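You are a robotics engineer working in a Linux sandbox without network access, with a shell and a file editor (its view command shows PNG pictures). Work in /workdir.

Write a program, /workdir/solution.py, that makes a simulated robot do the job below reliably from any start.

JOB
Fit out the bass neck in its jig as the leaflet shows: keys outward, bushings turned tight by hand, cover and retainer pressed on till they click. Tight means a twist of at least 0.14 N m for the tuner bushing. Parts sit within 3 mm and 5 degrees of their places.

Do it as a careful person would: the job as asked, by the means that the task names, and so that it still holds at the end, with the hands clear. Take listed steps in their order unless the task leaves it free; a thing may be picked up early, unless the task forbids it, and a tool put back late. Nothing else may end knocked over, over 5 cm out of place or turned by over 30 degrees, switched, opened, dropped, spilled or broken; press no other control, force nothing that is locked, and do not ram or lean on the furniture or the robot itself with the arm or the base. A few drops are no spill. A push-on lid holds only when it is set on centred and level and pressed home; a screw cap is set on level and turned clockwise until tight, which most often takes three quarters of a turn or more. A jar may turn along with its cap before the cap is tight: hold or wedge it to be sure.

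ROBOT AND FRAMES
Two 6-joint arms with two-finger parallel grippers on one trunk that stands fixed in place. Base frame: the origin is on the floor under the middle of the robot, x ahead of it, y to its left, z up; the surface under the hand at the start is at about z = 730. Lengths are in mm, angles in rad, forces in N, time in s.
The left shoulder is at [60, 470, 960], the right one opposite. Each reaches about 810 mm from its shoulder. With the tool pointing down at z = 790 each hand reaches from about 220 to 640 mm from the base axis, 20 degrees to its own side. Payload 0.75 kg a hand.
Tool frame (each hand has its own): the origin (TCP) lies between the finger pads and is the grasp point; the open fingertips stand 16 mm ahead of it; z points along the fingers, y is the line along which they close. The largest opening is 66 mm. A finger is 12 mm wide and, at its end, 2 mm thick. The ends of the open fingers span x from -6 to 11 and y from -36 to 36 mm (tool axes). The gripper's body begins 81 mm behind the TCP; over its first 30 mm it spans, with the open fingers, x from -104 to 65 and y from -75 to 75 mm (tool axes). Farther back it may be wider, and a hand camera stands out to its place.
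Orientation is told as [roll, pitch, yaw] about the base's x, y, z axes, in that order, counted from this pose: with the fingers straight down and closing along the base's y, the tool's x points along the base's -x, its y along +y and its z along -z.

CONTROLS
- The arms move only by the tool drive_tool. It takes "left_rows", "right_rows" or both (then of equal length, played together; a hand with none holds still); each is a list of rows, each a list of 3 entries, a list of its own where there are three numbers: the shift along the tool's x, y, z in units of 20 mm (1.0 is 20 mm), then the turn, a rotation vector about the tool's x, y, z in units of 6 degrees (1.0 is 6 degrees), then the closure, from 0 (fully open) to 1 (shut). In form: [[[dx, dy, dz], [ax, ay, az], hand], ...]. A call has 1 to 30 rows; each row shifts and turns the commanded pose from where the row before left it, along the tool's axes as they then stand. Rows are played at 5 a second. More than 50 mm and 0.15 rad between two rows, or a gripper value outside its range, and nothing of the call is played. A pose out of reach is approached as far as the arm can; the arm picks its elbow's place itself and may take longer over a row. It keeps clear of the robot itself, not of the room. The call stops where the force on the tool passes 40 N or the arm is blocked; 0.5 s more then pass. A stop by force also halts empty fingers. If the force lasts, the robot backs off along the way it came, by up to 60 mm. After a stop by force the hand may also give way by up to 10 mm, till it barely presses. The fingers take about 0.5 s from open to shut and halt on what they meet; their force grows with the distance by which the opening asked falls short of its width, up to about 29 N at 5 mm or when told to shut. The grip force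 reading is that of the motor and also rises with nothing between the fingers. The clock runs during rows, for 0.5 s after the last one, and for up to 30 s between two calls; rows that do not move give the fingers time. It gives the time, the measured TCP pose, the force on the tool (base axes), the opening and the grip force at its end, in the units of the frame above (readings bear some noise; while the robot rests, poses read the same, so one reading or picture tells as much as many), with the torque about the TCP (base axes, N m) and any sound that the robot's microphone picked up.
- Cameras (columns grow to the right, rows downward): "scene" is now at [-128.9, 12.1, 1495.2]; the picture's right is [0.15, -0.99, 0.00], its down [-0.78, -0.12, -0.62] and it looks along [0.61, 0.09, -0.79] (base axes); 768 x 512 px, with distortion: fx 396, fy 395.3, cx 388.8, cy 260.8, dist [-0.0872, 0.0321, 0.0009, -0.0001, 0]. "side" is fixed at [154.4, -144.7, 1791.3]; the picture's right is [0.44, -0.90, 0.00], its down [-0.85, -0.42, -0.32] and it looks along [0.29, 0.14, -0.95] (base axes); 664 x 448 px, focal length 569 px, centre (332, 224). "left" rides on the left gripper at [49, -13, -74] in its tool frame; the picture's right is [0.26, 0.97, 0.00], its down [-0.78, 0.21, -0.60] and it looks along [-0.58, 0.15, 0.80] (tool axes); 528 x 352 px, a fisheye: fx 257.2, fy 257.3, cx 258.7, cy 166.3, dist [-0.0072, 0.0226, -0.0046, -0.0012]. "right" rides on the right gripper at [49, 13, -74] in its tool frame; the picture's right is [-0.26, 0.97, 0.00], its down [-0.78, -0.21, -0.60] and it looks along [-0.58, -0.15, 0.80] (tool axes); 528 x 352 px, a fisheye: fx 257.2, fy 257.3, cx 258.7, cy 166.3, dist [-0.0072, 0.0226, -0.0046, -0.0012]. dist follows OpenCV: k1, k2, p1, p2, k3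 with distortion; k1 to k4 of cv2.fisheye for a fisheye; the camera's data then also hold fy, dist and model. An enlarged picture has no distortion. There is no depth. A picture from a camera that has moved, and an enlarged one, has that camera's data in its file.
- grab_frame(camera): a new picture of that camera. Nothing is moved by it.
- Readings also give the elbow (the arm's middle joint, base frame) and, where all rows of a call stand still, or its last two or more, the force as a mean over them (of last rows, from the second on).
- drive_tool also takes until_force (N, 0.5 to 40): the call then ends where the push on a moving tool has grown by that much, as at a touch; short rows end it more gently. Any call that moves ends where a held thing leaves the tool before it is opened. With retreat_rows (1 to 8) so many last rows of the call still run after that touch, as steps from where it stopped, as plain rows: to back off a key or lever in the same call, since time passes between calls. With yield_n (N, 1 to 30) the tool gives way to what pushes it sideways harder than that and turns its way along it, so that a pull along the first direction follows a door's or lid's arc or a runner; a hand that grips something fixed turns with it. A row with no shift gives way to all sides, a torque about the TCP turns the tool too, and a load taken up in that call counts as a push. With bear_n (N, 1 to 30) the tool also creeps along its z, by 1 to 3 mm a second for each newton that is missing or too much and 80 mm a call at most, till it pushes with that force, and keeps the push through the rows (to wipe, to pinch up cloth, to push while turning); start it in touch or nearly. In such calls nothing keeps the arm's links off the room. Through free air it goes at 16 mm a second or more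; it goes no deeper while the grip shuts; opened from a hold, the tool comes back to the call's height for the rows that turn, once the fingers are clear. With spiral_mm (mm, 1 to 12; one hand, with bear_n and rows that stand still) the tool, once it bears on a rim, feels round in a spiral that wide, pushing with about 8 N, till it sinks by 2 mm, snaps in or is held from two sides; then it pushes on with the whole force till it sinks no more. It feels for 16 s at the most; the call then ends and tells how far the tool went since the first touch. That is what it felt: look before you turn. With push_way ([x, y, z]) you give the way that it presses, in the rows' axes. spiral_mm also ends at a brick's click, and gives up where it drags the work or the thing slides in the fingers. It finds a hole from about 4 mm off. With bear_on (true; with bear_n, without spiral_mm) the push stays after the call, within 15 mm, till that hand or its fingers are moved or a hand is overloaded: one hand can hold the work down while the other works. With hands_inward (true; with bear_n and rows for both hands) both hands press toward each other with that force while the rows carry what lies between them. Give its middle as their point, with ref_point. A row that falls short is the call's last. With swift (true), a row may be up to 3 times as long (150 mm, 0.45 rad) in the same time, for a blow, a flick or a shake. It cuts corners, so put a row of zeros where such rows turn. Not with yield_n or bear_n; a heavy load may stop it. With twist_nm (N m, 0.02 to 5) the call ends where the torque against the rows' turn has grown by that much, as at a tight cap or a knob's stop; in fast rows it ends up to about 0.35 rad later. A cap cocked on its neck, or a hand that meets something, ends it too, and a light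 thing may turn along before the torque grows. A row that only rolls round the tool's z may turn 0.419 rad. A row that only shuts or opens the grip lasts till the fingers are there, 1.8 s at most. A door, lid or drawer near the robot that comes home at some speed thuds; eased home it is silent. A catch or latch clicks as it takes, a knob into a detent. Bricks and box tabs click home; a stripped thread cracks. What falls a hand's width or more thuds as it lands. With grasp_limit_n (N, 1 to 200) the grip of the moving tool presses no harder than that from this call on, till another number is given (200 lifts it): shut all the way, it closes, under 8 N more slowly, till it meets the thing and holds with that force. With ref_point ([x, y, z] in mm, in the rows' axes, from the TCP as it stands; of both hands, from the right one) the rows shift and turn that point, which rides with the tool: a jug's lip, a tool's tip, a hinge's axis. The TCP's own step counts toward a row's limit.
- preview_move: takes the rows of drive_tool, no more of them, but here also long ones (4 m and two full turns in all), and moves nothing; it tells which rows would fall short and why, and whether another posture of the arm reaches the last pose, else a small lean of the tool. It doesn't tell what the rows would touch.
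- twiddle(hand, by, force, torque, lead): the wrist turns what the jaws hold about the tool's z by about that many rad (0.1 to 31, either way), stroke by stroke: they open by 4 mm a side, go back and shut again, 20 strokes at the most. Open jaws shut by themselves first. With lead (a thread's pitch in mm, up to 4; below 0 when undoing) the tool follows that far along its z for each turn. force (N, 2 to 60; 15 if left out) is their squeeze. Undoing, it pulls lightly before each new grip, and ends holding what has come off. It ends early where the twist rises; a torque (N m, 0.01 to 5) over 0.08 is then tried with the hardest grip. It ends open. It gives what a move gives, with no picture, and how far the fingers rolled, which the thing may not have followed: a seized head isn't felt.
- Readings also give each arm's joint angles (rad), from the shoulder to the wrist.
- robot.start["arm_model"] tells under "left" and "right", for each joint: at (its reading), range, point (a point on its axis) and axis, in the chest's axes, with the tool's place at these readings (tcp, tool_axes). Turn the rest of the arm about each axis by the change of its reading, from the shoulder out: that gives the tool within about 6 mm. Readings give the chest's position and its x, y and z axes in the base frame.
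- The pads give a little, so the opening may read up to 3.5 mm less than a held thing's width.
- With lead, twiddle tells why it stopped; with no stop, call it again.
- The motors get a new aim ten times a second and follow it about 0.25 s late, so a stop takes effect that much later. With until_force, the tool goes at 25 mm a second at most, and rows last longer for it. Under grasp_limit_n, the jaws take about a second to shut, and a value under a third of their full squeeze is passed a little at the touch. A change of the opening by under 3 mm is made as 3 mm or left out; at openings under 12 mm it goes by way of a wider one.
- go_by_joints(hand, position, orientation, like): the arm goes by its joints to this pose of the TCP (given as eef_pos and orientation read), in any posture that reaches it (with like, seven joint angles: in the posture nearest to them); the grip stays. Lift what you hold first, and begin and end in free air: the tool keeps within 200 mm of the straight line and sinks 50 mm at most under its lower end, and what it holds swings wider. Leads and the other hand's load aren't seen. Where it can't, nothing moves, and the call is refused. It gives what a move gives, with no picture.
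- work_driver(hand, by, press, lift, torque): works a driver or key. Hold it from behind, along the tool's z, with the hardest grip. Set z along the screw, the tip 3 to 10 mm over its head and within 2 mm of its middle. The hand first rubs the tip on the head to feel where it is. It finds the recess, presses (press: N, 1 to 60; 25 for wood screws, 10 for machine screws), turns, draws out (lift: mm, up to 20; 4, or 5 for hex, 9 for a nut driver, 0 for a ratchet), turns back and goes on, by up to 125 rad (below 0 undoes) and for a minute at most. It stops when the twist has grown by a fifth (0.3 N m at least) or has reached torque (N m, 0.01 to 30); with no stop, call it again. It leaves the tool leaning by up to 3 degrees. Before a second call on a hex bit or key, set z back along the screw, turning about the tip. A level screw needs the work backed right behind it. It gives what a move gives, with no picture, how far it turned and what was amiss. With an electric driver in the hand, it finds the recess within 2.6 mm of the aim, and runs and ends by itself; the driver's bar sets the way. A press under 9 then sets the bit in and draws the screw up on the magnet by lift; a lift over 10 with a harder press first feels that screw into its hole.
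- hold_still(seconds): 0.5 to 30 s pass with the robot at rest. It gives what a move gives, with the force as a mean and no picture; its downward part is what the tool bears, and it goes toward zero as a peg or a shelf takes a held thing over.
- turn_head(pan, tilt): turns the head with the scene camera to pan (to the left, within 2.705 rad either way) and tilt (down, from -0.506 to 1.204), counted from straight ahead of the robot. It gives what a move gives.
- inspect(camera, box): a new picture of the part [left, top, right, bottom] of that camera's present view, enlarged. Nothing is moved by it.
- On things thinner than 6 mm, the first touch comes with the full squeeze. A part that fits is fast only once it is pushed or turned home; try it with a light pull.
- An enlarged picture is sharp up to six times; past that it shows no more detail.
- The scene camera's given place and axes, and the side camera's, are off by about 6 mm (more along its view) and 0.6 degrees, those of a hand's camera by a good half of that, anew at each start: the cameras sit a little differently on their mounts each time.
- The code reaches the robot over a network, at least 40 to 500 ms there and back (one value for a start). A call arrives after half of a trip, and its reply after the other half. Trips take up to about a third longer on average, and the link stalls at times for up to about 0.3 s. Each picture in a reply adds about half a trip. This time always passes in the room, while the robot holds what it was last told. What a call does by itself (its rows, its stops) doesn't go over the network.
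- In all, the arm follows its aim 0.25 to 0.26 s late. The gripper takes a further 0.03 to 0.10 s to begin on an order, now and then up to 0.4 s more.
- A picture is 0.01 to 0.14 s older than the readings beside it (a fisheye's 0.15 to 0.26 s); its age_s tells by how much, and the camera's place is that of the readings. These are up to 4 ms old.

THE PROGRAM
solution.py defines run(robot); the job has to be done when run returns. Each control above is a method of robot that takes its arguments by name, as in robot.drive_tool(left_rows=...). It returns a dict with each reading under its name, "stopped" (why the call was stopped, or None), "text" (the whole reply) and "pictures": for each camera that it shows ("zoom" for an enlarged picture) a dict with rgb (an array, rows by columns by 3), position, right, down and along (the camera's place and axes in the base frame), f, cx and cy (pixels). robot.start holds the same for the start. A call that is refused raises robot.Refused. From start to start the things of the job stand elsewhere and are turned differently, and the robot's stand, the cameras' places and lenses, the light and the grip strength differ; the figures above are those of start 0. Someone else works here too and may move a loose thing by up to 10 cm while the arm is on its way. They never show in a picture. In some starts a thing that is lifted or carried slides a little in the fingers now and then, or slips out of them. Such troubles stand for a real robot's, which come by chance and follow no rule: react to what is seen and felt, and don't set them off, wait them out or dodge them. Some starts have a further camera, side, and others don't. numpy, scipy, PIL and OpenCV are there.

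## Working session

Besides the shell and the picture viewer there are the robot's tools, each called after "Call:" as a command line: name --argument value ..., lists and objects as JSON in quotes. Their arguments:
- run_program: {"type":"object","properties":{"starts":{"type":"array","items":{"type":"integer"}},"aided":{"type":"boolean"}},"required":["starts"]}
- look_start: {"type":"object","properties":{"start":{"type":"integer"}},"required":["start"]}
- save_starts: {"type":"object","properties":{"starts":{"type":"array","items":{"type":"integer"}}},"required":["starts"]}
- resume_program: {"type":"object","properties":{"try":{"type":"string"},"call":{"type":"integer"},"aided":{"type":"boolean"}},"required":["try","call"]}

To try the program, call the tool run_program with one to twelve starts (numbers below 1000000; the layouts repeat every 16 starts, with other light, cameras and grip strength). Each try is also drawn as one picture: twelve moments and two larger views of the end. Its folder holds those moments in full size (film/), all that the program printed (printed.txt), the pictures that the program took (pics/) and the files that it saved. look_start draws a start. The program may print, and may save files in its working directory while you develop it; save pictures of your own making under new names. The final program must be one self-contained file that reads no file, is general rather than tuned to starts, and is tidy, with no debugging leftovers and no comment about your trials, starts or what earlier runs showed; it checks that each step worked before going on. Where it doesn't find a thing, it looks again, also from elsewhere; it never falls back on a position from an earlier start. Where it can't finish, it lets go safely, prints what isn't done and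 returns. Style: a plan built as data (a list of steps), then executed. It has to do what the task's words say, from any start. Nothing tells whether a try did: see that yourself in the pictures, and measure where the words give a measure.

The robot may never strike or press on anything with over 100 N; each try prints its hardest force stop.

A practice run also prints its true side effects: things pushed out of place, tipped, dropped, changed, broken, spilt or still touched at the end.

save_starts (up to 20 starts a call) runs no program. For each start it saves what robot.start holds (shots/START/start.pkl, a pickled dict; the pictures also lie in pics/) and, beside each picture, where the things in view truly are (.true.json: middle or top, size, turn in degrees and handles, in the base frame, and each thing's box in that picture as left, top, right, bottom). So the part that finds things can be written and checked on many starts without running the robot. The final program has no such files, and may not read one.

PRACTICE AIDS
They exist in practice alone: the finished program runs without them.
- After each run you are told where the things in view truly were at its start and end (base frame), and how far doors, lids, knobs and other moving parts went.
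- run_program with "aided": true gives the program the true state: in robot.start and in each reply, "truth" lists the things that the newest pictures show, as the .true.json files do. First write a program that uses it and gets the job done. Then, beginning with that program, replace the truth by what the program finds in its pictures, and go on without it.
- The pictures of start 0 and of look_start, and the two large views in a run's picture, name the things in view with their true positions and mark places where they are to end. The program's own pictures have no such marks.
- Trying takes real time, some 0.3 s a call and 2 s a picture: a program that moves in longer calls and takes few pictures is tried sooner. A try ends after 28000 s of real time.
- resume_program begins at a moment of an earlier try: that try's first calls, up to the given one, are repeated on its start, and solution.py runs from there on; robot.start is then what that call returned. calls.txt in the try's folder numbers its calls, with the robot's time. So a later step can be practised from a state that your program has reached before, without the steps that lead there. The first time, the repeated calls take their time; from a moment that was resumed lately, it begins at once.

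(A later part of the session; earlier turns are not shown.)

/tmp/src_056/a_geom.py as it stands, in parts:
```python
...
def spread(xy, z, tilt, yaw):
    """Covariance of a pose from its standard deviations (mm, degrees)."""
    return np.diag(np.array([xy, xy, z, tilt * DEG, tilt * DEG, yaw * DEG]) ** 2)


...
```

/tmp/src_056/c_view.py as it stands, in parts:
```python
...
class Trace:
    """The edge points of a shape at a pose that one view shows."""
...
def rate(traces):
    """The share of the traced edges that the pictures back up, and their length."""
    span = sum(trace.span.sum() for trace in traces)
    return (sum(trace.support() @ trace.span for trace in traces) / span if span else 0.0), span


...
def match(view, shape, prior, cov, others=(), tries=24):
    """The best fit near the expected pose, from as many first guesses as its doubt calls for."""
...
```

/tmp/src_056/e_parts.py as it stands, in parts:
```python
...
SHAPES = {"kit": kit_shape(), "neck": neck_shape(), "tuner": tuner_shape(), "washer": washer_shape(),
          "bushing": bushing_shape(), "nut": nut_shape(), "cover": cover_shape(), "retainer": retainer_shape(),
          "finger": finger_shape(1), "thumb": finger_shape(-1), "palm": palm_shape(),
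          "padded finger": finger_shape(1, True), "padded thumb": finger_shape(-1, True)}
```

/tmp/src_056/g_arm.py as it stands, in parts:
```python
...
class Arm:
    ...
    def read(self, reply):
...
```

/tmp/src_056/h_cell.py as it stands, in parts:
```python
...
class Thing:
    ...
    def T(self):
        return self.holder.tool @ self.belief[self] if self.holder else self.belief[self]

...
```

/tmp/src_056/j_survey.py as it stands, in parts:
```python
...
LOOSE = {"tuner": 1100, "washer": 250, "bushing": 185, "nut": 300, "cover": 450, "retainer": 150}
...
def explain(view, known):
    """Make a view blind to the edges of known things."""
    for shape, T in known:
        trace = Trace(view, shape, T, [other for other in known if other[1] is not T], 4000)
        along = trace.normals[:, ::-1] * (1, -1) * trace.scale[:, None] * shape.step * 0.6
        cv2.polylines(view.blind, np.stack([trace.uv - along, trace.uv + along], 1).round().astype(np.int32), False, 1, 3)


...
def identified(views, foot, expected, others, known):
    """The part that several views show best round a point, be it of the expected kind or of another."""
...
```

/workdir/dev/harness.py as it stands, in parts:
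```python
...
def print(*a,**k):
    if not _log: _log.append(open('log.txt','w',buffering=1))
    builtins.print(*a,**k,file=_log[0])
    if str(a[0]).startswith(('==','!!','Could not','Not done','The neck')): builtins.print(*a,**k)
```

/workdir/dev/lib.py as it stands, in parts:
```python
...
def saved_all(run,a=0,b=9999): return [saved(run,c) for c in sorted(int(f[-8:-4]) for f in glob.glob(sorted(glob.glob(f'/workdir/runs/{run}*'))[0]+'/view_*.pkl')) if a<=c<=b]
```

```bash
cd /workdir; grep -A4 "^probe" runs/057_start413/log.txt | cut -c1-700; echo "tilt force new off | z1 F1 | way clos z | seen way clos | roll | Fz Fxy | w ff st | ok dway dz tilt w"; for r in runs/057*; do echo $r; sort -n $r/trials.txt | awk '/^#/{print;next}{printf "%3d %2d %d %d | %4.1f %4.1f | %4.1f %4.1f %4.1f | %4.1f %4.1f | %4.1f | %4.1f %4.1f | %4.1f %4.1f %3d | %2d %4.1f %4.1f %4.1f %4.1f\n",$1,$2,$3,$4,$5,$6,$7,$8,$9,$10,$11,$12,$13,$14,$15,$16,$17,$18,$19,$20,$21,$22}'; done
```

```text
probe 408a room [144, 170, 218, 243, 248, 234, 203, 153, 134, 124, 114, 104, 93, 83, 78, 78, 78, 72, 61, 49, 38, 26, 14, 2, -10, -22, -34] 
    left hand would fall short: row 21, 22, 23, 24, 25, 26, 27 (row 21: the arm would meet the robot's body; short by 7.0 mm and 0.017 rad; no clear posture reaches the last pose from here; it does with the tool turned by [0.105, 0.244, -0.035] rad about the base axes)
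probe 408b room [134, 156, 195, 213, 208, 195, 171, 138, 123, 115, 106, 98, 89, 81, 72, 63, 54, 44, 35, 26, 16, 6, -3, -13, -14, -14, -20] 
    left hand would fall short: row 19, 20, 21, 22, 23, 24, 25, 26, 27 (row 19: the arm would meet the robot's body; short by 7.0 mm and 0.017 rad; no clear posture reaches the last pose from here; it does with the tool turned by [-0.209, 0.157, -0.052] rad about the base axes)
probe 406 room [149, 176, 224, 234, 235, 227, 202, 149, 130, 120, 110, 107, 107, 106, 94, 82, 70, 58, 45, 33, 20, 7, -6, -17, -17, -17, -17] 
    right hand would fall short: row 19, 20, 21, 22, 23, 24, 25, 26, 27 (row 19: the arm would meet the robot's body; short by 3.0 mm and 0.0 rad; no clear posture reaches the last pose from here; it does with the tool turned by [-0.227, 0.471, 0.017] rad about the base axes)
probe 415 room [130, 128, 142, 146, 138, 120, 92, 54, 37, 35, 33, 31, 28, 26, 24, 22, 19, 17, 15, 13, 10, 8, 6, 3, 1] 
    right hand would fall short: row 19, 20, 21, 22, 23, 24, 25 (row 19: the arm would meet the robot's body; short by 6.0 mm and 0.0 rad; no clear posture reaches the last pose from here; it does with the tool turned by [-0.07, 0.524, -0.017] rad about the base axes)
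  [66] look l kit:0.89/478 neck:0.90/479
[66] examine washer [72.  6.  8.] -> [('washer', array([72. ,  6.2,  8.4]), 'up', array([ 0.01, -0.01,  1.  ]), 1)] ['washer:0.82/419 d[-0.01 0.00 0.01 | -0.0 -0.0 1.6]'] calls 2 cpu 0.4
[66] t=123.8 plan washer left final=True from [72.  6.  8.] to [  70. -140.    0.] tilt 16 15 st [434, 537] w=21.5 d=3.5 poor=False cpu 0.1
tilt force new off | z1 F1 | way clos z | seen way clos | roll | Fz Fxy | w ff st | ok dway dz tilt w
runs/057_start212
-20  6 0 0 |  0.7  2.5 | -0.8  0.3  0.7 | -0.6  0.2 | -0.1 |  2.5  5.8 | 20.6  8.5 550 |  1  0.2 -0.3  1.2 20.0
-20  6 1 2 |  0.8  7.9 |  0.6 -0.2  1.6 |  0.5  0.1 | -0.1 |  1.1  3.3 | 20.9  5.9 553 |  1 -3.4 -0.5  1.2 20.3
-10 12 0 0 | -0.1  7.8 | -0.1 -0.1 -0.1 | -0.6  0.4 |  0.0 |  7.8  2.5 | 20.9 10.0 580 |  1  1.0 -0.9  1.8 20.3
-10 12 1 2 |  0.6  9.7 | -1.1 -0.2  0.3 | -1.4 -0.2 | -0.2 |  9.9  4.2 |  0.0  6.8 585 |  0  0.0  0.0  0.0  0.0
-10  6 0 2 |  0.5 10.1 | -0.6  0.3  0.5 | -0.7  0.3 | -0.1 | 10.1  2.9 | 26.1  3.9 586 |  0  0.0  0.0  0.0  0.0
-10  6 1 0 |  0.3  9.4 | -1.5  0.6  0.7 | -1.6  0.4 | -0.0 |  5.2  0.2 |  0.0 25.3 583 |  0  0.0  0.0  0.0  0.0
 10 12 0 0 | -0.0  6.3 | -0.5  0.9 -0.0 | -0.6  0.7 |  0.1 |  6.3  3.8 | 20.9  9.3 588 |  1  0.5 -0.6  0.6 20.3
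 10 12 0 0 | -0.1 13.0 | -1.8  0.7 -0.1 | -1.8  0.9 | -0.0 | 13.0  2.6 | 20.9  9.4 586 |  1  0.9  0.2  0.7 20.3
 10 12 0 0 | -0.1  6.7 | -0.8 -0.3 -0.1 | -0.5  0.0 |  0.1 |  6.7  8.3 | 20.9 10.3 588 |  1 -0.0 -0.1  0.6 20.3
 10 12 1 0 |  0.1  8.7 | -1.0  0.2  0.4 | -0.8  0.2 | -0.1 |  1.3  5.5 |  0.0 25.0 588 |  0  0.0  0.0  0.0  0.0
 10 12 1 2 |  0.1  9.7 |  0.1  0.8  0.3 |  0.0  0.7 | -0.1 |  5.8  4.8 |  0.0 25.4 591 |  0  0.0  0.0  0.0  0.0
 10  4 0 0 | -0.0  9.0 | -1.3 -0.7 -0.0 | -1.2 -0.5 | -0.0 |  9.0  0.8 | 21.2  3.8 588 |  1  0.8 -0.2  0.6 20.3
 10  4 0 0 |  0.1  9.4 | -1.8  0.1  0.1 | -1.8 -0.0 |  0.0 |  9.4  8.0 | 36.5  2.8 588 |  0  0.0  0.0  0.0  0.0
 10  4 0 2 |  0.3  1.3 |  0.1  1.1  0.3 |  0.2  1.0 | -0.0 |  1.3  1.2 | 20.9  4.3 580 |  1 -3.0 -0.8  0.1 20.3
 10  4 1 0 | -0.3  9.7 | -2.9 -0.3 -0.3 | -2.7 -0.5 | -0.0 |  9.1  1.3 | 20.9  4.3 587 | -1  0.0  0.0  0.0  0.0
 10  6 0 2 | -0.4  7.9 | -2.8  0.1 -0.4 | -2.6 -0.2 | -0.1 |  7.9  5.9 | 20.9  7.8 591 |  1 -0.8 -0.5  0.0 20.3
 20  6 1 2 |  0.5  6.3 | -1.3  0.5  0.5 | -1.3  0.5 |  0.1 |  4.8  2.9 | 20.9  6.9 554 |  1 -0.8  0.2  1.9 20.3
 30 12 1 2 |  0.2  8.1 | -0.0  1.6  0.5 |  0.0  1.6 |  0.4 |  4.0  5.3 |  0.0 15.0 526 |  0  0.0  0.0  0.0  0.0
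 30  4 1 0 | -0.3 10.4 |  1.0  0.3  0.1 |  1.0  0.3 |  0.0 |  0.3  1.4 | 20.9  4.0 526 |  1 -1.1 -0.3  0.9 20.0
 30  6 1 0 |  0.3  6.7 |  0.1  1.0  0.6 |  0.2  1.2 |  0.0 |  0.5  0.8 | 20.6  8.4 524 |  1  1.1 -0.2  0.6 20.3
runs/057_start334
-20 12 0 0 |  1.0  9.3 | -1.4 -1.3  1.0 | -1.7 -1.3 |  0.1 |  9.3  1.1 | 20.8  9.8 563 |  1  1.6 -0.6  1.1 20.4
-20 12 0 2 |  1.1  8.7 | -1.0  0.4  1.1 | -1.0  0.3 |  0.2 |  8.7  5.4 | 20.8  8.9 567 |  1 -1.2 -0.9  0.3 20.0
-20 12 1 2 |  1.1 12.9 | -1.1 -0.8  1.2 | -1.2 -0.9 |  0.0 |  3.1  4.7 | 20.8  9.6 565 |  1 -0.8 -1.3  1.1 20.0
-20  6 1 0 |  0.8 10.8 | -0.9 -0.8  1.4 | -1.1 -0.9 |  0.2 |  0.6  0.6 | 20.8  6.5 564 |  1  2.4 -0.6  0.6 20.4
-20  6 1 2 |  0.8  9.9 |  0.8 -0.0  1.7 |  1.1 -0.4 | -0.1 |  0.1  3.6 |  0.0 15.9 565 |  0  0.0  0.0  0.0  0.0
 20 12 0 0 |  0.3  7.6 | -1.1  1.8  0.3 | -1.0  1.8 | -0.1 |  7.6  9.9 | 20.8  9.8 565 |  1  1.0 -0.2  0.7 20.0
 20 12 1 0 |  0.6  8.2 |  0.1 -0.7  1.1 |  0.0 -0.8 | -0.1 |  1.0  5.0 | 20.8 10.6 565 |  1  0.4 -0.5  0.5 20.0
 20  4 0 0 |  0.4  9.9 | -3.3 -0.1  0.4 | -3.3 -0.1 | -0.1 |  9.9 15.5 | 20.8  3.9 566 |  1  1.6 -0.1  0.3 20.0
 20  4 0 0 |  0.9  5.7 | -0.6  0.1  0.9 | -0.7  0.1 | -0.1 |  5.7  0.2 | 20.8  2.9 564 |  1  0.7 -0.6  0.4 20.0
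 20  4 1 0 |  0.2 10.3 |  0.5  0.1  1.0 |  0.5  0.3 | -0.1 |  0.5  3.3 | 20.8  4.7 564 |  1 -0.8 -0.2  0.9 20.0
 20  6 0 0 |  0.5  5.6 | -1.3  0.5  0.5 | -1.3  0.4 |  0.0 |  5.6 10.5 | 20.8  6.8 564 |  1  1.5 -0.2  0.8 20.0
 20  6 1 2 |  0.2  9.7 | -1.2  0.6  0.6 | -1.2  0.5 | -0.1 |  1.6  1.1 |  0.0 11.3 567 |  0  0.0  0.0  0.0  0.0
 30 12 0 2 |  1.1  2.4 | -0.6  0.1  1.1 | -0.4  0.2 |  0.2 |  2.4  0.6 | 20.8  9.7 533 |  1 -1.5 -0.5  0.3 20.0
 30  4 0 0 |  0.5 11.4 | -0.5 -0.4  0.5 | -0.6 -0.3 | -0.0 | 11.4  4.4 | 20.8  4.1 532 |  1  0.9 -0.6  0.4 20.4
 30  4 1 0 |  0.4 11.8 | -0.4  0.1  0.8 | -0.3  0.2 | -0.1 |  1.7  2.7 | 20.8  4.8 534 |  1  0.1 -1.0  0.4 20.0
 30  4 1 2 |  0.3  8.5 |  0.1  0.3  0.5 |  0.1  0.1 | -0.2 |  5.5  4.1 | 20.8  5.7 532 |  1 -2.6 -0.0  0.9 20.4
 30  6 0 0 |  0.6  3.5 | -0.4 -0.3  0.6 | -0.3 -0.6 | -0.3 |  3.5 10.7 | 20.8  7.6 533 |  1 -1.4 -0.9  0.4 20.0
 30  6 0 2 |  1.3  9.5 |  0.3 -0.2  1.3 |  0.6 -0.2 |  0.0 |  9.5  8.8 | 20.8  7.7 532 |  1 -2.9 -0.2  0.4 20.0
 30  6 1 0 |  0.5  7.8 | -1.9  0.2  0.6 | -1.9  0.1 |  0.0 |  5.7  4.8 | 20.8  5.5 533 | -2  0.0  0.0  0.0  0.0
 30  6 1 2 |  0.7  8.8 | -1.5  0.5  1.4 | -1.4  0.3 |  0.1 |  0.9  0.6 | 20.8  6.9 533 |  1  0.9 -0.4  1.2 20.0
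runs/057_start401
-20 12 0 0 |  1.0  9.5 | -0.5  0.4  1.0 | -0.9  0.5 | -0.2 |  9.5  1.7 | 20.7  9.6 468 |  1  0.6 -0.7  0.2 20.0
-20 12 0 2 |  1.2  8.0 |  0.1  0.2  1.2 | -0.0  0.3 | -0.2 |  8.0  4.1 | 20.7  9.5 468 |  1 -1.4 -0.9  1.1 20.4
-10 12 0 0 |  0.6 10.2 | -0.1 -0.5  0.6 | -0.6 -0.8 |  0.1 | 10.2  0.8 | 20.7  9.6 492 |  1 -1.3 -0.7  2.3 20.4
-10  4 1 0 |  1.1 11.4 | -0.1  0.1  1.5 |  0.1  0.2 | -0.2 |  0.6  3.5 | 21.8  4.2 490 |  1 -0.5 -0.8  2.4 20.7
  0 12 1 0 | -0.1 12.1 | -0.5  0.5  0.0 | -0.7  0.6 |  0.0 |  5.6  1.9 | 20.7  9.8 522 | -1  0.0  0.0  0.0  0.0
  0 12 1 2 |  0.2  5.9 | -1.4 -0.3  0.3 | -1.5 -0.2 | -0.1 |  4.2  1.6 | 20.7  9.2 522 |  1  0.1 -0.4  2.6 20.4
  0  4 0 0 |  0.3  4.5 | -1.2  0.8  0.3 | -1.1  0.5 |  0.0 |  4.5  8.2 | 21.1  5.6 524 |  1 -0.4 -0.2  1.4 20.4
  0  4 0 2 | -0.1  6.9 | -0.1  0.1 -0.1 | -0.1  0.1 |  0.1 |  6.9  0.9 | 21.1  3.8 523 |  1  0.0 -0.1  1.4 20.4
  0  4 0 2 |  0.1  8.2 | -0.1  0.6  0.1 | -0.2  0.5 | -0.0 |  8.2  2.9 | 21.1  6.4 523 |  1  2.3  0.1  1.6 20.4
  0  4 1 0 |  0.2  7.0 | -2.9 -0.2 -0.0 | -3.0 -0.3 | -0.1 |  3.7  7.7 | 21.1  3.3 522 |  1  1.9 -0.0  2.3 20.4
  0  6 0 0 | -0.1  4.7 | -0.5 -0.5 -0.1 | -0.3 -0.4 |  0.0 |  4.7  7.8 | 21.1  5.3 523 |  1  1.4 -0.2  1.8 20.4
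 10 12 0 0 |  0.6  6.5 | -1.9  0.0  0.6 | -1.9  0.1 | -0.1 |  6.5  4.0 | 20.7  9.7 490 |  1  1.7 -0.3  0.7 20.4
 10 12 1 0 |  0.7  9.5 | -0.3 -0.1  0.7 | -0.3  0.2 |  0.0 |  2.3  3.6 | 20.7  9.8 492 |  1  0.8 -0.2  0.5 20.4
 10  4 0 0 |  0.3 10.7 | -1.3  0.1  0.3 | -1.3  0.2 | -0.0 | 10.7  0.6 | 21.1  4.2 489 |  1  1.2 -0.3  0.4 20.4
 10  4 1 2 |  0.5 10.2 | -0.9 -0.0  0.5 | -0.9 -0.1 | -0.2 |  5.7  0.8 | 21.1  4.0 490 |  1 -1.0 -0.2  0.6 20.4
 10  4 1 2 |  0.5 11.7 | -2.2  0.0  0.6 | -2.6 -0.1 | -0.1 |  5.4  3.9 | 21.1  5.8 492 |  1 -2.1  0.1  0.4 20.4
 20  6 1 2 |  0.4 10.0 | -0.8  0.1  0.9 | -0.8  0.2 |  0.1 |  0.5  0.6 | 21.1  6.2 466 |  1 -1.2 -0.6  0.9 20.4
 30 12 0 0 |  0.7 10.4 | -0.5 -0.1  0.7 | -0.5 -0.5 | -0.4 | 10.4  8.5 | 20.7  9.9 464 |  1  0.2 -0.4  1.0 20.0
 30  4 1 2 |  0.7  8.9 |  0.4  1.2  1.4 |  1.5  0.7 |  0.2 |  0.2  1.4 | 20.7  5.2 465 |  1 -3.2  0.0  0.7 20.4
 30  6 1 2 |  0.9 11.3 | -1.3 -1.0  0.9 | -1.5 -1.4 | -0.2 |  5.4  2.7 | 20.7  8.2 463 |  1  0.0 -0.7  0.4 20.0
runs/057_start407
-20  4 1 2 |  0.7  9.9 |  0.2  0.3  0.9 |  0.5  0.2 |  0.0 |  1.2  1.3 | 21.3  3.8 492 |  1 -1.9 -0.4  2.0 20.1
-20  6 1 2 |  0.6 10.6 | -0.9 -0.1  0.7 | -0.6  0.1 |  0.1 |  1.2  5.3 |  0.0 20.5 488 |  0  0.0  0.0  0.0  0.0
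-10 12 0 2 |  0.9  8.3 | -1.6  0.2  0.9 | -1.5  0.2 | -0.3 |  8.3  8.3 | 20.9  9.8 522 |  1 -3.3 -0.7  3.1 20.1
-10 12 1 0 |  0.8  9.1 | -0.8  0.6  0.9 | -0.6  0.6 | -0.1 |  4.1  0.8 | 20.9 10.1 518 |  1  0.2 -0.8  2.0 20.1
-10 12 1 0 |  1.0 11.8 | -0.1 -0.1  0.8 |  0.2 -0.1 | -0.1 |  4.0  4.1 | 20.9  9.8 519 |  1 -0.1 -0.8  2.1 20.1
-10  6 1 0 |  0.8  5.6 |  0.1 -0.1  1.2 | -1.8  1.0 |  0.1 |  0.5  3.4 | 21.7  7.0 519 |  1 -0.5 -0.5  2.0 20.9
-10  6 1 0 |  0.9 10.7 | -0.3 -0.8  1.3 | -0.3 -1.0 |  0.0 |  2.6  1.5 | 20.9  7.0 518 |  1 -0.2 -0.8  2.6 20.1
  0 12 0 0 | -0.0  8.8 |  0.1  0.8 -0.0 |  0.4  0.6 |  0.2 |  8.8  1.4 | 20.9  9.9 549 |  1  1.6  0.0  2.1 20.5
  0  4 0 0 |  0.2  8.7 |  1.1  0.5  0.2 |  1.2  0.2 |  0.3 |  8.7  5.1 | 20.9  5.4 551 |  1  0.8  0.2  1.1 20.1
  0  4 1 2 | -0.1  9.7 | -0.0  0.6  0.1 |  0.0  0.5 |  0.1 |  3.9  3.1 | 21.3  4.0 549 |  1  0.1 -0.2  2.2 20.5
  0  6 1 2 |  0.1 10.0 | -0.2  0.1  0.3 | -0.1  0.1 | -0.1 |  4.8  2.4 | 20.9  7.0 548 |  1 -0.9 -0.3  2.8 20.5
 10 12 0 0 |  0.4  9.9 | -1.9  0.8  0.4 | -1.8  0.7 |  0.2 |  9.9  7.1 | 20.9 10.1 522 |  1 -0.0 -0.2  0.9 20.1
 10  4 0 2 |  0.4  6.7 | -0.8 -1.2  0.4 | -0.8 -1.4 |  0.0 |  6.7  2.5 | 21.3  3.9 511 |  1 -2.6 -0.6  0.2 20.1
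 10  6 0 2 |  0.5  8.5 | -0.9  0.3  0.5 | -0.9  0.4 | -0.2 |  8.5  3.1 | 20.9  6.9 525 |  1 -3.2 -0.5  0.1 20.1
 20 12 0 0 |  0.8  8.3 | -0.6  0.7  0.8 | -0.6  0.8 |  0.1 |  8.3  1.1 | 20.9  9.9 488 |  1 -0.6 -0.8  0.7 20.1
 20 12 1 0 |  0.4  9.7 | -0.4 -0.6  0.7 | -0.3 -0.6 |  0.0 |  0.3  2.8 | 21.3  9.0 491 |  1  0.1 -0.3  0.8 20.9
 20  4 0 2 |  0.5  2.1 | -1.1 -0.3  0.5 | -1.1 -0.4 |  0.2 |  2.1  0.5 | 21.3  4.8 491 |  1 -2.2 -0.5  0.8 20.1
 20  6 1 2 |  0.6  8.5 | -0.9  0.1  0.8 | -0.7  0.6 | -0.0 |  5.9  1.3 |  0.0  1.5 491 |  0  0.0  0.0  0.0  0.0
 30  4 0 0 |  0.9  9.7 | -1.4  0.9  0.9 | -1.3  1.6 |  0.4 |  9.7 10.0 | 20.9  4.0 478 |  1  1.2 -0.8  0.8 20.1
 30  4 0 2 |  1.1  8.7 | -1.9 -0.2  1.1 |  0.8 -1.1 |  0.2 |  8.7 10.0 | 20.9  4.2 483 |  1 -4.4 -0.6  0.5 19.8
runs/057_start413
-20 12 1 0 |  0.9 10.2 |  0.1 -0.7  1.2 | -0.8 -0.2 | -0.2 |  0.8  1.0 | 20.7 11.8 525 |  1  1.9 -0.4  1.7 20.2
-20  6 1 0 |  1.1  7.3 |  0.1 -0.2  1.0 |  0.1 -0.6 | -0.3 |  5.1  4.3 | 20.9  5.0 524 |  1  1.0 -0.4  1.0 20.5
-10 12 0 2 |  0.9  2.4 | -1.8 -1.2  0.9 | -1.6 -1.3 |  0.1 |  2.4 11.3 | 20.7 10.7 561 |  1 -2.0 -0.6  2.2 20.2
-10 12 1 2 |  1.0  8.7 | -1.5 -0.0  2.1 | -0.7 -0.6 | -0.2 |  1.6  9.7 |  0.0 21.8 561 |  0  0.0  0.0  0.0  0.0
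-10  4 1 2 |  0.7 12.0 | -0.3 -0.2  0.9 | -0.4 -0.2 | -0.2 |  7.7  6.0 | 21.2  3.0 565 |  1 -2.0 -0.9  2.8 20.2
-10  6 0 2 |  0.9  6.6 | -0.5  0.1  0.9 | -0.5  0.3 | -0.1 |  6.6  3.2 | 20.9  7.8 561 |  1  1.2  0.1  1.5 20.5
  0 12 1 0 |  0.3  8.9 | -0.8 -0.2  2.5 | -1.1 -0.6 | -0.1 |  0.9  2.9 |  0.0 20.2 589 |  0  0.0  0.0  0.0  0.0
  0 12 1 2 |  0.3  8.2 |  1.4  0.2  0.7 |  1.4  0.5 |  0.0 |  0.9 11.0 | 20.7 10.9 589 |  1 -0.4 -1.3  2.3 20.5
  0  4 0 0 |  0.2  2.1 |  2.0  1.3  0.2 |  2.3  1.3 |  0.2 |  2.1 13.3 | 21.6  3.4 588 |  1 -1.4 -0.1  2.6 20.7
  0  6 0 0 |  0.0  1.7 |  0.2  0.2  0.0 |  0.6  0.1 |  0.0 |  1.7 14.3 | 34.7  3.1 589 |  0  0.0  0.0  0.0  0.0
 10 12 0 0 |  0.3  1.7 |  0.0 -0.6  0.3 | -1.0 -0.2 | -0.1 |  1.7  0.6 | 20.7 10.5 561 |  1  1.1 -0.3  0.6 20.5
 10 12 0 2 |  0.3  8.5 | -3.3 -0.3  0.3 | -3.2 -0.4 | -0.1 |  8.5  3.7 | 20.7 10.8 565 |  1  0.8 -0.4  0.4 20.2
 10 12 0 2 |  0.3  4.9 | -1.8 -0.2  0.3 | -1.6 -0.2 |  0.0 |  4.9  3.7 |  0.0 21.8 564 |  0  0.0  0.0  0.0  0.0
 10  4 0 2 |  0.3  8.6 | -2.9 -0.4  0.3 | -2.9 -0.2 | -0.1 |  8.6  7.4 | 21.4  2.7 565 |  1 -1.8 -0.5  1.2 20.5
 10  4 1 0 |  0.5  6.5 | -1.9  0.7  1.3 | -1.6  1.0 |  0.1 |  0.3  7.2 |  0.0  3.3 562 |  0  0.0  0.0  0.0  0.0
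 10  4 1 2 |  0.1  8.3 | -1.9 -0.1  0.1 | -1.6 -0.2 |  0.2 |  6.1 13.0 |  0.0  5.3 564 |  0  0.0  0.0  0.0  0.0
 10  4 1 2 |  0.4 13.1 | -0.3  0.9  0.4 | -0.1  1.0 |  0.0 |  7.7  0.6 | 37.0  2.1 564 |  0  0.0  0.0  0.0  0.0
 10  6 0 2 | -0.1  3.3 | -1.6 -0.2 -0.1 | -1.0 -0.2 | -0.1 |  3.3 13.3 | 20.9  7.1 564 |  1 -2.7 -0.3  1.0 20.2
 10  6 1 0 |  0.5  7.2 | -1.9 -0.1  0.6 | -1.9 -0.1 | -0.0 |  6.6  4.2 | 20.9  7.1 564 |  1  0.9 -0.4  0.4 20.2
 20  4 0 0 |  0.7  7.5 | -2.2  0.1  0.7 | -2.2  0.1 |  0.3 |  7.5 10.3 | 20.9  3.5 528 | -1  0.0  0.0  0.0  0.0
```

```bash
cd /workdir
cat dev/idt.py dev/off.py dev/pl.py | head -120
```

```text
# offline re-identification of all two-view examinations of some runs: idt.py GLOB part(0/1)
exec(open('/workdir/dev/lib.py').read())
keep=[];seenk=set()
for run in sorted(glob.glob('/workdir/runs/'+sys.argv[1])):
    for m in re.finditer(r"\[(\d+)\] examine (\w+) \[(.*?)\] -> (.*?) calls (\d+) cpu (\S+)",open(run+'/log.txt').read()):
        foot=np.array(m[3].split(),float); k=(run,m[2],tuple((foot[:2]//25).astype(int)))
        if float(m[6])>4.5 and k not in seenk and not ('216' in run and int(m[1])>330): keep.append((os.path.basename(run),int(m[1]),m[2],foot,re.sub(r'array|\s+','',m[4])[:62]))
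        seenk.add(k)
print(len(keep))
for run,c,kind,foot,old in keep[int(sys.argv[2])::2]:
    vs=[v for v in saved_all(run,c-3,c)][-2:]
    if len(vs)<2: continue
    known=[(SHAPES[k],T) for k,T,sure,f in vs[0].things if sure or k not in LOOSE]
    for v in vs: explain(v,known)
    t0=time.time(); s=identified(vs,foot,kind,[k for k in LOOSE if k!=kind],known)
    print(run[9:],c,kind,foot,'old',old,' NEW',*[f'{o.kind} {o.T[:3,3].round(1)} {o.T[2,:3].round(2)} {o.score:.2f} w{o.worth:.0f}' for o in s[:1]],flush=True)
exec(open('/workdir/dev/lib.py').read()); exec(open('/workdir/dev/harness.py').read())
print=builtins.print
class R: start=dict(t=0); Refused=None
def state(p): return restore(Proxy(R()),glob.glob('/workdir/runs/'+p)[0])
# offline planning of random fallen parts: pl.py KIND N [seed]
exec(open('/workdir/dev/off.py').read())
print_=print; print=lambda *a,**k: None if str(a[0]).startswith(('[',' ','plan')) else print_(*a,**k)
def chain_of(f,part,goals):
    s=''
    for _ in range(7):
        j=Planner(f,part).plan(goals)
        if j is None: return s+f' !FAIL{part.T[:3,3].round()}{part.T[2,:3].round(1)}'
        sl=[round(angle_between((T@j.grip)[:3,2],-Z)/DEG) for T in (part.T,j.goal)]
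        s+=f' {j.arm.hand[0].upper()}{sl[0]}>{sl[1]}:{max(joints_for(j.arm.hand,inv(j.arm.base)@T@j.grip)[1] for T in (part.T,j.goal))/10:.0f}c{j.pinch.cost}'+'~'*int(j.poor)
        T=j.goal; tilt=angle_between(T[:3,2],Z)/DEG; s+=f'({tilt:.0f})'
        if j.final: return s
        if 1<tilt<26: T=at(T[0,3],T[1,3],foot_of(part.shape,T)[2],yaw_of(T))
        if part.kind=="nut" and 100<tilt<130: T=T@rx(0)[[0,1,2]].T if 0 else at(T[0,3],T[1,3],foot_of(part.shape,T)[2],yaw_of(T))@resting(part.shape,Y*np.sign(T[2,1]))
        part.put(T,np.eye(6)*.01)
    return s+' !LOOP'
def goals_of(f,kind):
    return dict(tuner=lambda:f.vacant('tuner',POCKETS),nut=lambda:[NECK_HOME@at(0,NUT_Y,SLOT_Z,a) for a in (0,np.pi)],cover=lambda:[NECK_HOME@at(0,COVER_Y,HEAD_Z-TAB_Z)],retainer=lambda:[NECK_HOME@at(*RETAINER_XY,HEAD_Z-PIN_Z)],
      washer=lambda:f.posts('washer',FACE_Z,[0]),bushing=lambda:f.posts('bushing',FACE_Z+WASHER_Z-TUBE_Z,TURNS[:4]))[kind]()
if __name__=='__main__' and len(sys.argv)>2:
    kind=sys.argv[1]; rng=np.random.default_rng(int(sys.argv[3]) if len(sys.argv)>3 else 0)
    for n in range(int(sys.argv[2])):
        L=rng.integers(16); f,_=restore(Proxy(R()),f'/workdir/dev/state_L{L}.pkl')
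        if kind!='tuner':
            f.forget(f.parts('tuner')); f.neck.put(NECK_HOME,np.eye(6)*.01)
            for g in POCKETS: t=Thing('tuner',f.belief,g,np.eye(6)); t.fitted=True; f.things.append(t)
        if not f.parts(kind): continue
        part=f.parts(kind)[0]; up=KINDS[kind].lies[rng.integers(len(KINDS[kind].lies))]
        for k in range(500):
            x,y=(rng.uniform(30,260),rng.uniform(-200,200)) if kind=='tuner' else (rng.uniform(-50,250),rng.uniform(-440,-60))
            T=None
            for z in (0,POCKET_Z,PLATE_Z):
                U=at(x,y,z,rng.uniform(0,7))@resting(part.shape,up); P=apply(U,part.shape.corners); low=P[P[:,2]<z+.3]
                if f.clearance(P+.4*Z,part,2.).min()>0 and f.clearance(low-Z,part,2.).max()<0 and not covered(P)&(kind!='tuner'): T=U
            if T is not None: break
        part.put(T,np.eye(6)*.01); t0=time.time(); s=f'L{L} {T[:3,3].round()} up{np.round(up,1)} yaw{yaw_of(T)/DEG:.0f}'
        print(s,chain_of(f,part,goals_of(f,kind)),f'{time.time()-t0:.0f}s',flush=True)
```

```bash
cd /workdir; cat dev/lib.py; cat > dev/id2.py <<'EOF'
exec(open('/workdir/dev/lib.py').read())
cases=[('056_start408',948,'bushing',(0,98,0)),('056_start408',986,'bushing',(1,105,0)),('056_start407',400,'washer',(72,62,8)),('056_start407',682,'washer',(74,61,8)),
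('056_start403',839,'cover',(-44,-471,0)),('056_start403',845,'cover',(-44,-469,0)),('056_start403',851,'cover',(-44,-469,0)),('056_start409',886,'cover',(150,-233,42)),('056_start409',898,'cover',(150,-233,42))]
_cred=credible
def credible(one,views,known,least):
    r=_cred(one,views,known,least)
    traces=[Trace(v,one.shape,match(v,one.shape,one.T,spread(1.5,1.5,.3,.3)*(one.shape.radius/35)**2,known).T,known) for v in views]
    out.append((one.score,f'   {one.kind} {one.T[:3,3].round(1)} {one.T[2,:3].round(2)} foot {one.foot[2]:.1f} lvl {one.level} s {one.score:.2f} w {one.worth:.0f} per {[round(rate([t])[0],2) for t in traces if len(t.uv)]} {r}')); return r
for run,c,kind,foot in cases[int(sys.argv[1])::2]:
    vs=[v for v in saved_all(run,c-4,c)][-2:]; out=[]
    known=[(SHAPES[k],T) for k,T,sure,f in vs[0].things if sure or k not in LOOSE]
    for v in vs: explain(v,known)
    t0=time.time(); s=identified(vs,np.array(foot,float),kind,[],known)
    print(run,c,kind,'->',[(o.T[:3,3].round(1),o.T[2,:3].round(2)) for o in s[:1]],f'{time.time()-t0:.0f}s')
    for _,l in sorted(out,reverse=True)[:6]: print(l)
EOF
(python3 dev/id2.py 0 > /tmp/o0 2>&1 &  python3 dev/id2.py 1 > /tmp/o1 2>&1; wait); cat /tmp/o0 /tmp/o1
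```

```text
import glob, pickle, json, time, os, sys
for _f in sorted(glob.glob('/workdir/src/[a-z]_*.py')): exec(compile(open(_f).read(),_f,'exec'))
exec(open('/workdir/dev/plot.py').read())
np.set_printoptions(precision=2,suppress=True,linewidth=200)
def loadpic(f):
    p=json.load(open(f[:-4]+'.json')); p['rgb']=cv2.imread(f)[...,::-1].copy(); return p
def overlay(view,items,others=(),k=1,box=None,txt=None,gamma=1,col=None):
    im=view.rgb[...,::-1].copy()
    if gamma!=1: im=(255*(im/255)**gamma).astype(np.uint8)
    x0=y0=0
    if box is not None:
        x0,y0,x1,y1=[int(b) for b in box]; x0=max(x0,0);y0=max(y0,0); im=im[y0:y1,x0:x1]
    if k!=1: im=cv2.resize(im,None,fx=k,fy=k,interpolation=cv2.INTER_CUBIC)
    for shape,T in items:
        t=Trace(view,shape,T,others,most=3000)
        if not len(t.uv): continue
        s=t.support()
        for u,q in zip(t.uv,s):
            p=((u-(x0,y0)+.5)*k-.5)*16
            cv2.circle(im,(int(p[0]),int(p[1])),10,col or ((255,255,0) if q>.4 else (0,0,255)),-1,cv2.LINE_AA,4)
    if txt: cv2.putText(im,txt,(5,15),0,.5,(0,255,255))
    return im
def bundle(build,par,free,shots,blurs=(4,3,2,1.5,1,1),sig=3.0,verbose=True,shared=None):
    """build(par)->Shape with a fixed row topology (use RAW rows). shots: list of dict(view,T,cov,others)."""
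    par=dict(par); par0=dict(par)
    for s in shots: s.setdefault('prior',s['T'].copy())
    class Fixed:
        counts=None
    orig=Shape.line
    def make(p,record):
        if record: Fixed.counts=[]
        it=iter(Fixed.counts)
        def line(self,a,b,face,other,smooth=False,weight=1.0,bright=0):
            a,b=np.asarray(a,float),np.asarray(b,float); size=length(b-a)
            if record: n=max(1,int(round(size/self.step))); Fixed.counts.append(n)
            else: n=next(it)
            for k in range(n): self.rows.append(np.r_[a+(b-a)*(k+.5)/n,(b-a)/size,face,other,smooth,weight*size/n,bright])
            return self
        Shape.line=line; done=Shape.done
        raw=[]
        def d(self): raw.append(np.array(self.rows)[:,:3]); return done(self) if record else self
        Shape.done=d
        try: S=build(p)
        finally: Shape.line=orig; Shape.done=done
        return S,raw[-1]
    from scipy.spatial import cKDTree
    n=len(free)
    for blur in blurs:
        S,raw=make(par,True); tree=cKDTree(raw)
        dP=np.stack([(make({**par,k:par[k]+.01},False)[1]-raw)/.01 for k in free],-1) if n else np.zeros(raw.shape+(0,))
        trs=[]
        for s in shots:
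            for v in s.get('views',[s.get('view')]):
                t=Trace(v,S,s['T'],s.get('others',()),most=1500).search(2.5*blur+2)
                if not len(t.uv): continue
                idx=tree.query(t.points)[1]
                Jp=np.einsum('ni,nik->nk',t.jacobian[:,:3]@s['T'][:3,:3],dP[idx]); trs.append(([id(x) for x in shots].index(id(s)),t,Jp))
        m=0 if shared is None else len(shared); N=n+6*len(shots)+m; x=np.zeros(N)
        for _ in range(6):
            H=np.zeros((N,N)); b=np.zeros(N)
            H[:n,:n]+=np.eye(n)/sig**2; b[:n]+=(np.array([par0[k]-par[k] for k in free])-x[:n])/sig**2
            for j,s in enumerate(shots):
                sl=slice(n+6*j,n+6*j+6); F=np.linalg.inv(s['cov']); ix=np.r_[n+6*j+np.arange(6),N-m+np.arange(m)]; A=np.c_[np.eye(6),-s['G']] if m else np.eye(6)
                H[np.ix_(ix,ix)]+=A.T@F@A; b[ix]+=A.T@F@(gap(s['T'],s['prior'])-A@x[ix])
            if m: H[N-m:,N-m:]+=np.diag(1/shared**2); b[N-m:]-=x[N-m:]/shared**2
            for j,t,Jp in trs:
                ix=np.r_[np.arange(n),n+6*j+np.arange(6)]; J=np.c_[Jp,t.jacobian]
                miss,sure=t.pull(J@x[ix],np.hypot(blur,.15*t.scale)); w=sure*t.span/12/(.15*blur**2+(.1*t.scale)**2)
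                H[np.ix_(ix,ix)]+=J.T@(J*w[:,None]); b[ix]+=J.T@(w*miss)
            x+=np.linalg.solve(H,b)
        for i,k in enumerate(free): par[k]+=x[i]
        for j,s in enumerate(shots): s['T']=nudged(s['T'],x[n+6*j:n+6*j+6])
    sd=np.sqrt(np.diag(np.linalg.inv(H)))
    if verbose: print(' '.join(f'{k}={par[k]:.2f}±{sd[i]:.2f}' for i,k in enumerate(free)))
    return par,build(par)
def ortho(view,T,x0,x1,y0,y1,z,k,step=10,gamma=1):
    Xs,Ys=np.meshgrid(x1-(np.arange((x1-x0)*k)+.5)/k,y1-(np.arange((y1-y0)*k)+.5)/k,indexing='ij')
    uv=view.project(apply(T,np.stack([Xs,Ys,Xs*0+z],-1))).astype(np.float32)
    a=cv2.remap(view.rgb,uv[...,0],uv[...,1],cv2.INTER_CUBIC)[...,::-1].copy()
    if gamma!=1: a=(255*(a/255)**gamma).astype(np.uint8)
    for x in range(x0,x1+1,step): cv2.putText(a,str(x),(2,int((x1-x)*k)+4),0,.35,(0,255,255))
    for y in range(y0,y1+1,step): cv2.putText(a,str(y),(int((y1-y)*k)-14,12),0,.3,(0,255,255))
    for x in range(x0,x1+1,step):
        for y in range(y0,y1+1,step): cv2.circle(a,(int((y1-y)*k),int((x1-x)*k)),1,(0,0,255),-1)
    return a
def ray(view,uv):
    from scipy.optimize import least_squares
    r=least_squares(lambda a: view.pixels(np.r_[a,1.])-uv,np.zeros(2)); return view.T[:3,:3]@unit(np.r_[r.x,1])
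def crop(view,box,k,gamma=1,step=20):
    x0,y0,x1,y1=box; im=view.rgb[y0:y1,x0:x1,::-1]; im=(255*(im/255)**gamma).astype(np.uint8)
    im=cv2.resize(im,None,fx=k,fy=k,interpolation=cv2.INTER_CUBIC)
    xs=range(-(-x0//step)*step,x1,step); ys=range(-(-y0//step)*step,y1,step)
    for x in xs: cv2.putText(im,str(x),(int((x-x0+.5)*k)-10,12),0,.35,(0,255,255))
    for y in ys: cv2.putText(im,str(y),(2,int((y-y0+.5)*k)+4),0,.35,(0,255,255))
    for x in xs:
        for y in ys: cv2.circle(im,(int((x-x0+.5)*k),int((y-y0+.5)*k)),1,(0,0,255),-1)
    return im
def triangulate(obs):
    A=np.zeros((3,3)); b=np.zeros(3); R=[]
    for v,uv in obs:
        d=ray(v,np.array(uv,float)); M=np.eye(3)-np.outer(d,d); A+=M; b+=M@v.eye; R.append((M,v.eye))
    p=np.linalg.solve(A,b); return p,[round(length(M@(p-e)),2) for M,e in R]
def saved(run,call):
    d=pickle.load(open(sorted(glob.glob(f'/workdir/runs/{run}*'))[0]+f'/view_{call:04d}.pkl','rb')); v=View({**d['pic'],'rgb':cv2.imdecode(d['pic']['rgb'],1)}); v.T=d['T']
    v.blind=np.unpackbits(d['blind'])[:v.blind.size].reshape(v.blind.shape).copy(); v.things=d['things']; v.call=call; return v
def saved_all(run,a=0,b=9999): return [saved(run,c) for c in sorted(int(f[-8:-4]) for f in glob.glob(sorted(glob.glob(f'/workdir/runs/{run}*'))[0]+'/view_*.pkl')) if a<=c<=b]
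056_start408 948 bushing -> [] 7s
   bushing [  2.5 108.4   9.9] [-0.  1.  0.] foot 0.4 lvl True s 0.42 w 180 per [np.float64(0.35), np.float64(0.47)] False
   bushing [  2.5 108.3   9.8] [-0.  1.  0.] foot 0.4 lvl True s 0.42 w 179 per [np.float64(0.35), np.float64(0.47)] False
   bushing [ -2.4 110.3 -16.6] [0.1  0.26 0.96] foot -18.2 lvl False s 0.36 w 46 per [np.float64(0.15), np.float64(0.5)] False
   bushing [ -5.5 106.6 -13.1] [-0.02 -0.26  0.96] foot -14.7 lvl False s 0.34 w 67 per [np.float64(0.12), np.float64(0.44)] False
   bushing [ -5.8 106.3 -12.8] [-0.24 -0.1   0.97] foot -14.4 lvl False s 0.34 w 68 per [np.float64(0.13), np.float64(0.45)] False
   bushing [  2.3 107.9   8. ] [-0.    0.99  0.11] foot -0.2 lvl True s 0.33 w 82 per [np.float64(0.29), np.float64(0.38)] False
056_start407 400 washer -> [] 4s
   washer [110.   59.6  -7.7] [-0.42  0.69  0.6 ] foot -16.3 lvl False s 0.69 w 48 per [np.float64(0.65), np.float64(0.72)] False
   washer [109.1  78.1  -7.3] [-0.6   0.58  0.56] foot -16.2 lvl False s 0.65 w 52 per [np.float64(0.66), np.float64(0.65)] False
   washer [77.6 61.3  5.3] [-0.08 -0.73  0.67] foot -2.7 lvl False s 0.45 w 60 per [np.float64(0.44), np.float64(0.42)] False
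   washer [77.6 61.3  5.3] [0.08 0.73 0.67] foot -2.7 lvl False s 0.45 w 60 per [np.float64(0.44), np.float64(0.42)] False
   washer [78.2 60.9  4.1] [-0.75 -0.05  0.67] foot -3.9 lvl False s 0.45 w 54 per [np.float64(0.45), np.float64(0.38)] False
   washer [76.8 61.8  6.9] [-0.29  0.67  0.69] foot -0.9 lvl False s 0.42 w 55 per [np.float64(0.43), np.float64(0.34)] False
056_start403 839 cover -> [(array([ -43.9, -469.7,   15.9]), array([ 0.01,  0.  , -1.  ]))] 7s
   cover [ -43.  -469.3    0.2] [ 0.12 -0.01  0.99] foot -0.2 lvl False s 0.64 w 237 per [np.float64(0.6), np.float64(0.55)] True
   cover [ -43.  -469.3    0.2] [ 0.11 -0.01  0.99] foot -0.2 lvl False s 0.64 w 267 per [np.float64(0.6), np.float64(0.56)] True
   cover [ -42.9 -469.2    0.2] [ 0.13 -0.01  0.99] foot -0.3 lvl False s 0.63 w 235 per [np.float64(0.6), np.float64(0.54)] True
   cover [ -42.9 -469.2    0.2] [ 0.13 -0.01  0.99] foot -0.3 lvl False s 0.63 w 234 per [np.float64(0.61), np.float64(0.54)] True
   cover [ -42.8 -469.1    0.1] [ 0.15 -0.01  0.99] foot -0.4 lvl False s 0.62 w 229 per [np.float64(0.6), np.float64(0.53)] True
   cover [ -42.7 -469.     0.1] [ 0.15 -0.01  0.99] foot -0.4 lvl False s 0.62 w 226 per [np.float64(0.62), np.float64(0.52)] True
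056_start403 851 cover -> [(array([ -43.6, -470. ,    0.3]), array([ 0.03, -0.  ,  1.  ]))] 8s
   cover [ -42.8 -469.     0.1] [ 0.15 -0.01  0.99] foot -0.4 lvl False s 0.62 w 228 per [np.float64(0.59), np.float64(0.52)] True
   cover [ -42.8 -469.1    0.1] [ 0.14 -0.01  0.99] foot -0.4 lvl False s 0.62 w 228 per [np.float64(0.59), np.float64(0.53)] True
   cover [ -42.8 -469.     0.1] [ 0.15 -0.01  0.99] foot -0.4 lvl False s 0.62 w 227 per [np.float64(0.59), np.float64(0.53)] True
   cover [ -42.8 -469.     0.1] [ 0.14 -0.01  0.99] foot -0.4 lvl False s 0.62 w 227 per [np.float64(0.59), np.float64(0.53)] True
   cover [ -42.8 -469.     0.1] [ 0.15 -0.01  0.99] foot -0.4 lvl False s 0.62 w 225 per [np.float64(0.59), np.float64(0.52)] True
   cover [ -42.7 -468.9    0.1] [ 0.16 -0.01  0.99] foot -0.5 lvl False s 0.62 w 225 per [np.float64(0.59), np.float64(0.51)] True
056_start409 898 cover -> [(array([ 150. , -233.3,   52.2]), array([ 0.05,  0.  , -1.  ]))] 7s
   cover [ 150.4 -233.    36.3] [-0.04  0.01  1.  ] foot 36.1 lvl False s 0.70 w 270 per [np.float64(0.69), np.float64(0.62)] True
   cover [ 150.  -233.3   52.2] [ 0.05  0.   -1.  ] foot 41.5 lvl True s 0.66 w 276 per [np.float64(0.67), np.float64(0.67)] True
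   cover [ 150.  -233.8   37.1] [0.01 0.12 0.99] foot 36.0 lvl False s 0.65 w 241 per [np.float64(0.72), np.float64(0.55)] True
   cover [ 150.1 -233.8   37.1] [0.01 0.12 0.99] foot 36.1 lvl False s 0.64 w 242 per [np.float64(0.72), np.float64(0.55)] True
   cover [ 150.1 -233.2   52.3] [ 0.03  0.   -1.  ] foot 41.7 lvl True s 0.64 w 272 per [np.float64(0.65), np.float64(0.64)] True
   cover [ 151.  -232.2   36. ] [-0.13  0.03  0.99] foot 35.3 lvl False s 0.64 w 166 per [np.float64(0.58), np.float64(0.65)] True
056_start408 986 bushing -> [] 6s
   bushing [  2.5 108.4   9.7] [-0.01  1.    0.01] foot 0.2 lvl True s 0.45 w 207 per [np.float64(0.39), np.float64(0.49)] False
   bushing [  2.5 108.4   9.7] [-0.01  1.    0.01] foot 0.2 lvl True s 0.45 w 206 per [np.float64(0.39), np.float64(0.49)] False
   bushing [ -8.1 103.7 -11.6] [-0.16  0.15  0.98] foot -12.9 lvl False s 0.28 w 30 per [np.float64(0.13), np.float64(0.44)] False
   bushing [-17.1  89.1  10.1] [ 0.02  1.   -0.01] foot 0.4 lvl True s 0.27 w 17 per [np.float64(0.3), np.float64(0.25)] False
   bushing [-11.5  98.6  -6.8] [ 0.18 -0.02  0.98] foot -7.9 lvl False s 0.25 w -3 per [np.float64(0.06), np.float64(0.43)] False
   bushing [-11.5  98.6  -6.8] [0.1  0.14 0.98] foot -7.9 lvl False s 0.25 w -4 per [np.float64(0.05), np.float64(0.43)] False
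056_start407 682 washer -> [] 5s
   washer [109.7  77.2  -8.1] [ 0.61 -0.56  0.56] foot -17.0 lvl False s 0.69 w 47 per [np.float64(0.66), np.float64(0.67)] False
   washer [78.5 60.7  3.9] [-0.61  0.44  0.66] foot -4.2 lvl False s 0.41 w 40 per [np.float64(0.45), np.float64(0.31)] False
   washer [78.1 61.   4.7] [-0.39 -0.65  0.65] foot -3.5 lvl False s 0.40 w 39 per [np.float64(0.43), np.float64(0.23)] False
   washer [101.6  40.6   6.4] [-0.8  -0.14  0.58] foot -2.3 lvl False s 0.38 w 41 per [np.float64(0.45), np.float64(0.18)] False
   washer [101.6  40.6   6.4] [0.8  0.14 0.58] foot -2.3 lvl False s 0.38 w 41 per [np.float64(0.45), np.float64(0.18)] False
   washer [74.1 63.4  3.2] [ 0.26 -0.01  0.96] foot 0.4 lvl False s 0.35 w 43 per [np.float64(0.36), np.float64(0.29)] False
056_start403 845 cover -> [(array([ -43.6, -470. ,    0.2]), array([ 0.03, -0.  ,  1.  ]))] 7s
   cover [ -42.6 -469.     0.1] [ 0.16 -0.02  0.99] foot -0.5 lvl False s 0.60 w 216 per [np.float64(0.6), np.float64(0.49)] True
   cover [ -42.6 -469.     0.1] [ 0.17 -0.02  0.99] foot -0.5 lvl False s 0.60 w 216 per [np.float64(0.6), np.float64(0.49)] True
   cover [ -42.6 -469.     0.1] [ 0.17 -0.02  0.99] foot -0.5 lvl False s 0.60 w 216 per [np.float64(0.6), np.float64(0.49)] True
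   cover [ -42.6 -468.9    0.1] [ 0.17 -0.02  0.99] foot -0.5 lvl False s 0.60 w 214 per [np.float64(0.6), np.float64(0.49)] True
   cover [ -42.5 -468.8    0.1] [ 0.19 -0.02  0.98] foot -0.6 lvl False s 0.60 w 213 per [np.float64(0.62), np.float64(0.48)] True
   cover [ -42.5 -468.9    0.1] [ 0.18 -0.02  0.98] foot -0.6 lvl False s 0.60 w 213 per [np.float64(0.61), np.float64(0.48)] True
056_start409 886 cover -> [(array([ 150. , -233.3,   52.6]), array([ 0.05,  0.  , -1.  ]))] 8s
   cover [ 150.4 -232.9   36.4] [-0.04  0.04  1.  ] foot 36.0 lvl False s 0.67 w 236 per [np.float64(0.68), np.float64(0.64)] True
   cover [ 150.  -233.3   52.6] [ 0.05  0.   -1.  ] foot 41.9 lvl True s 0.65 w 284 per [np.float64(0.67), np.float64(0.65)] True
   cover [ 151.5 -231.2   35.6] [-0.21 -0.07  0.98] foot 34.4 lvl False s 0.65 w 177 per [np.float64(0.62), np.float64(0.68)] True
   cover [ 150.  -233.3   52.6] [ 0.03  0.01 -1.  ] foot 42.1 lvl True s 0.64 w 276 per [np.float64(0.64), np.float64(0.67)] True
   cover [ 151.1 -231.8   36. ] [-0.16  0.02  0.99] foot 35.4 lvl False s 0.64 w 169 per [np.float64(0.56), np.float64(0.64)] True
   cover [ 150.7 -232.5   36.2] [-0.07  0.02  1.  ] foot 35.9 lvl False s 0.64 w 144 per [np.float64(0.67), np.float64(0.61)] True
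```

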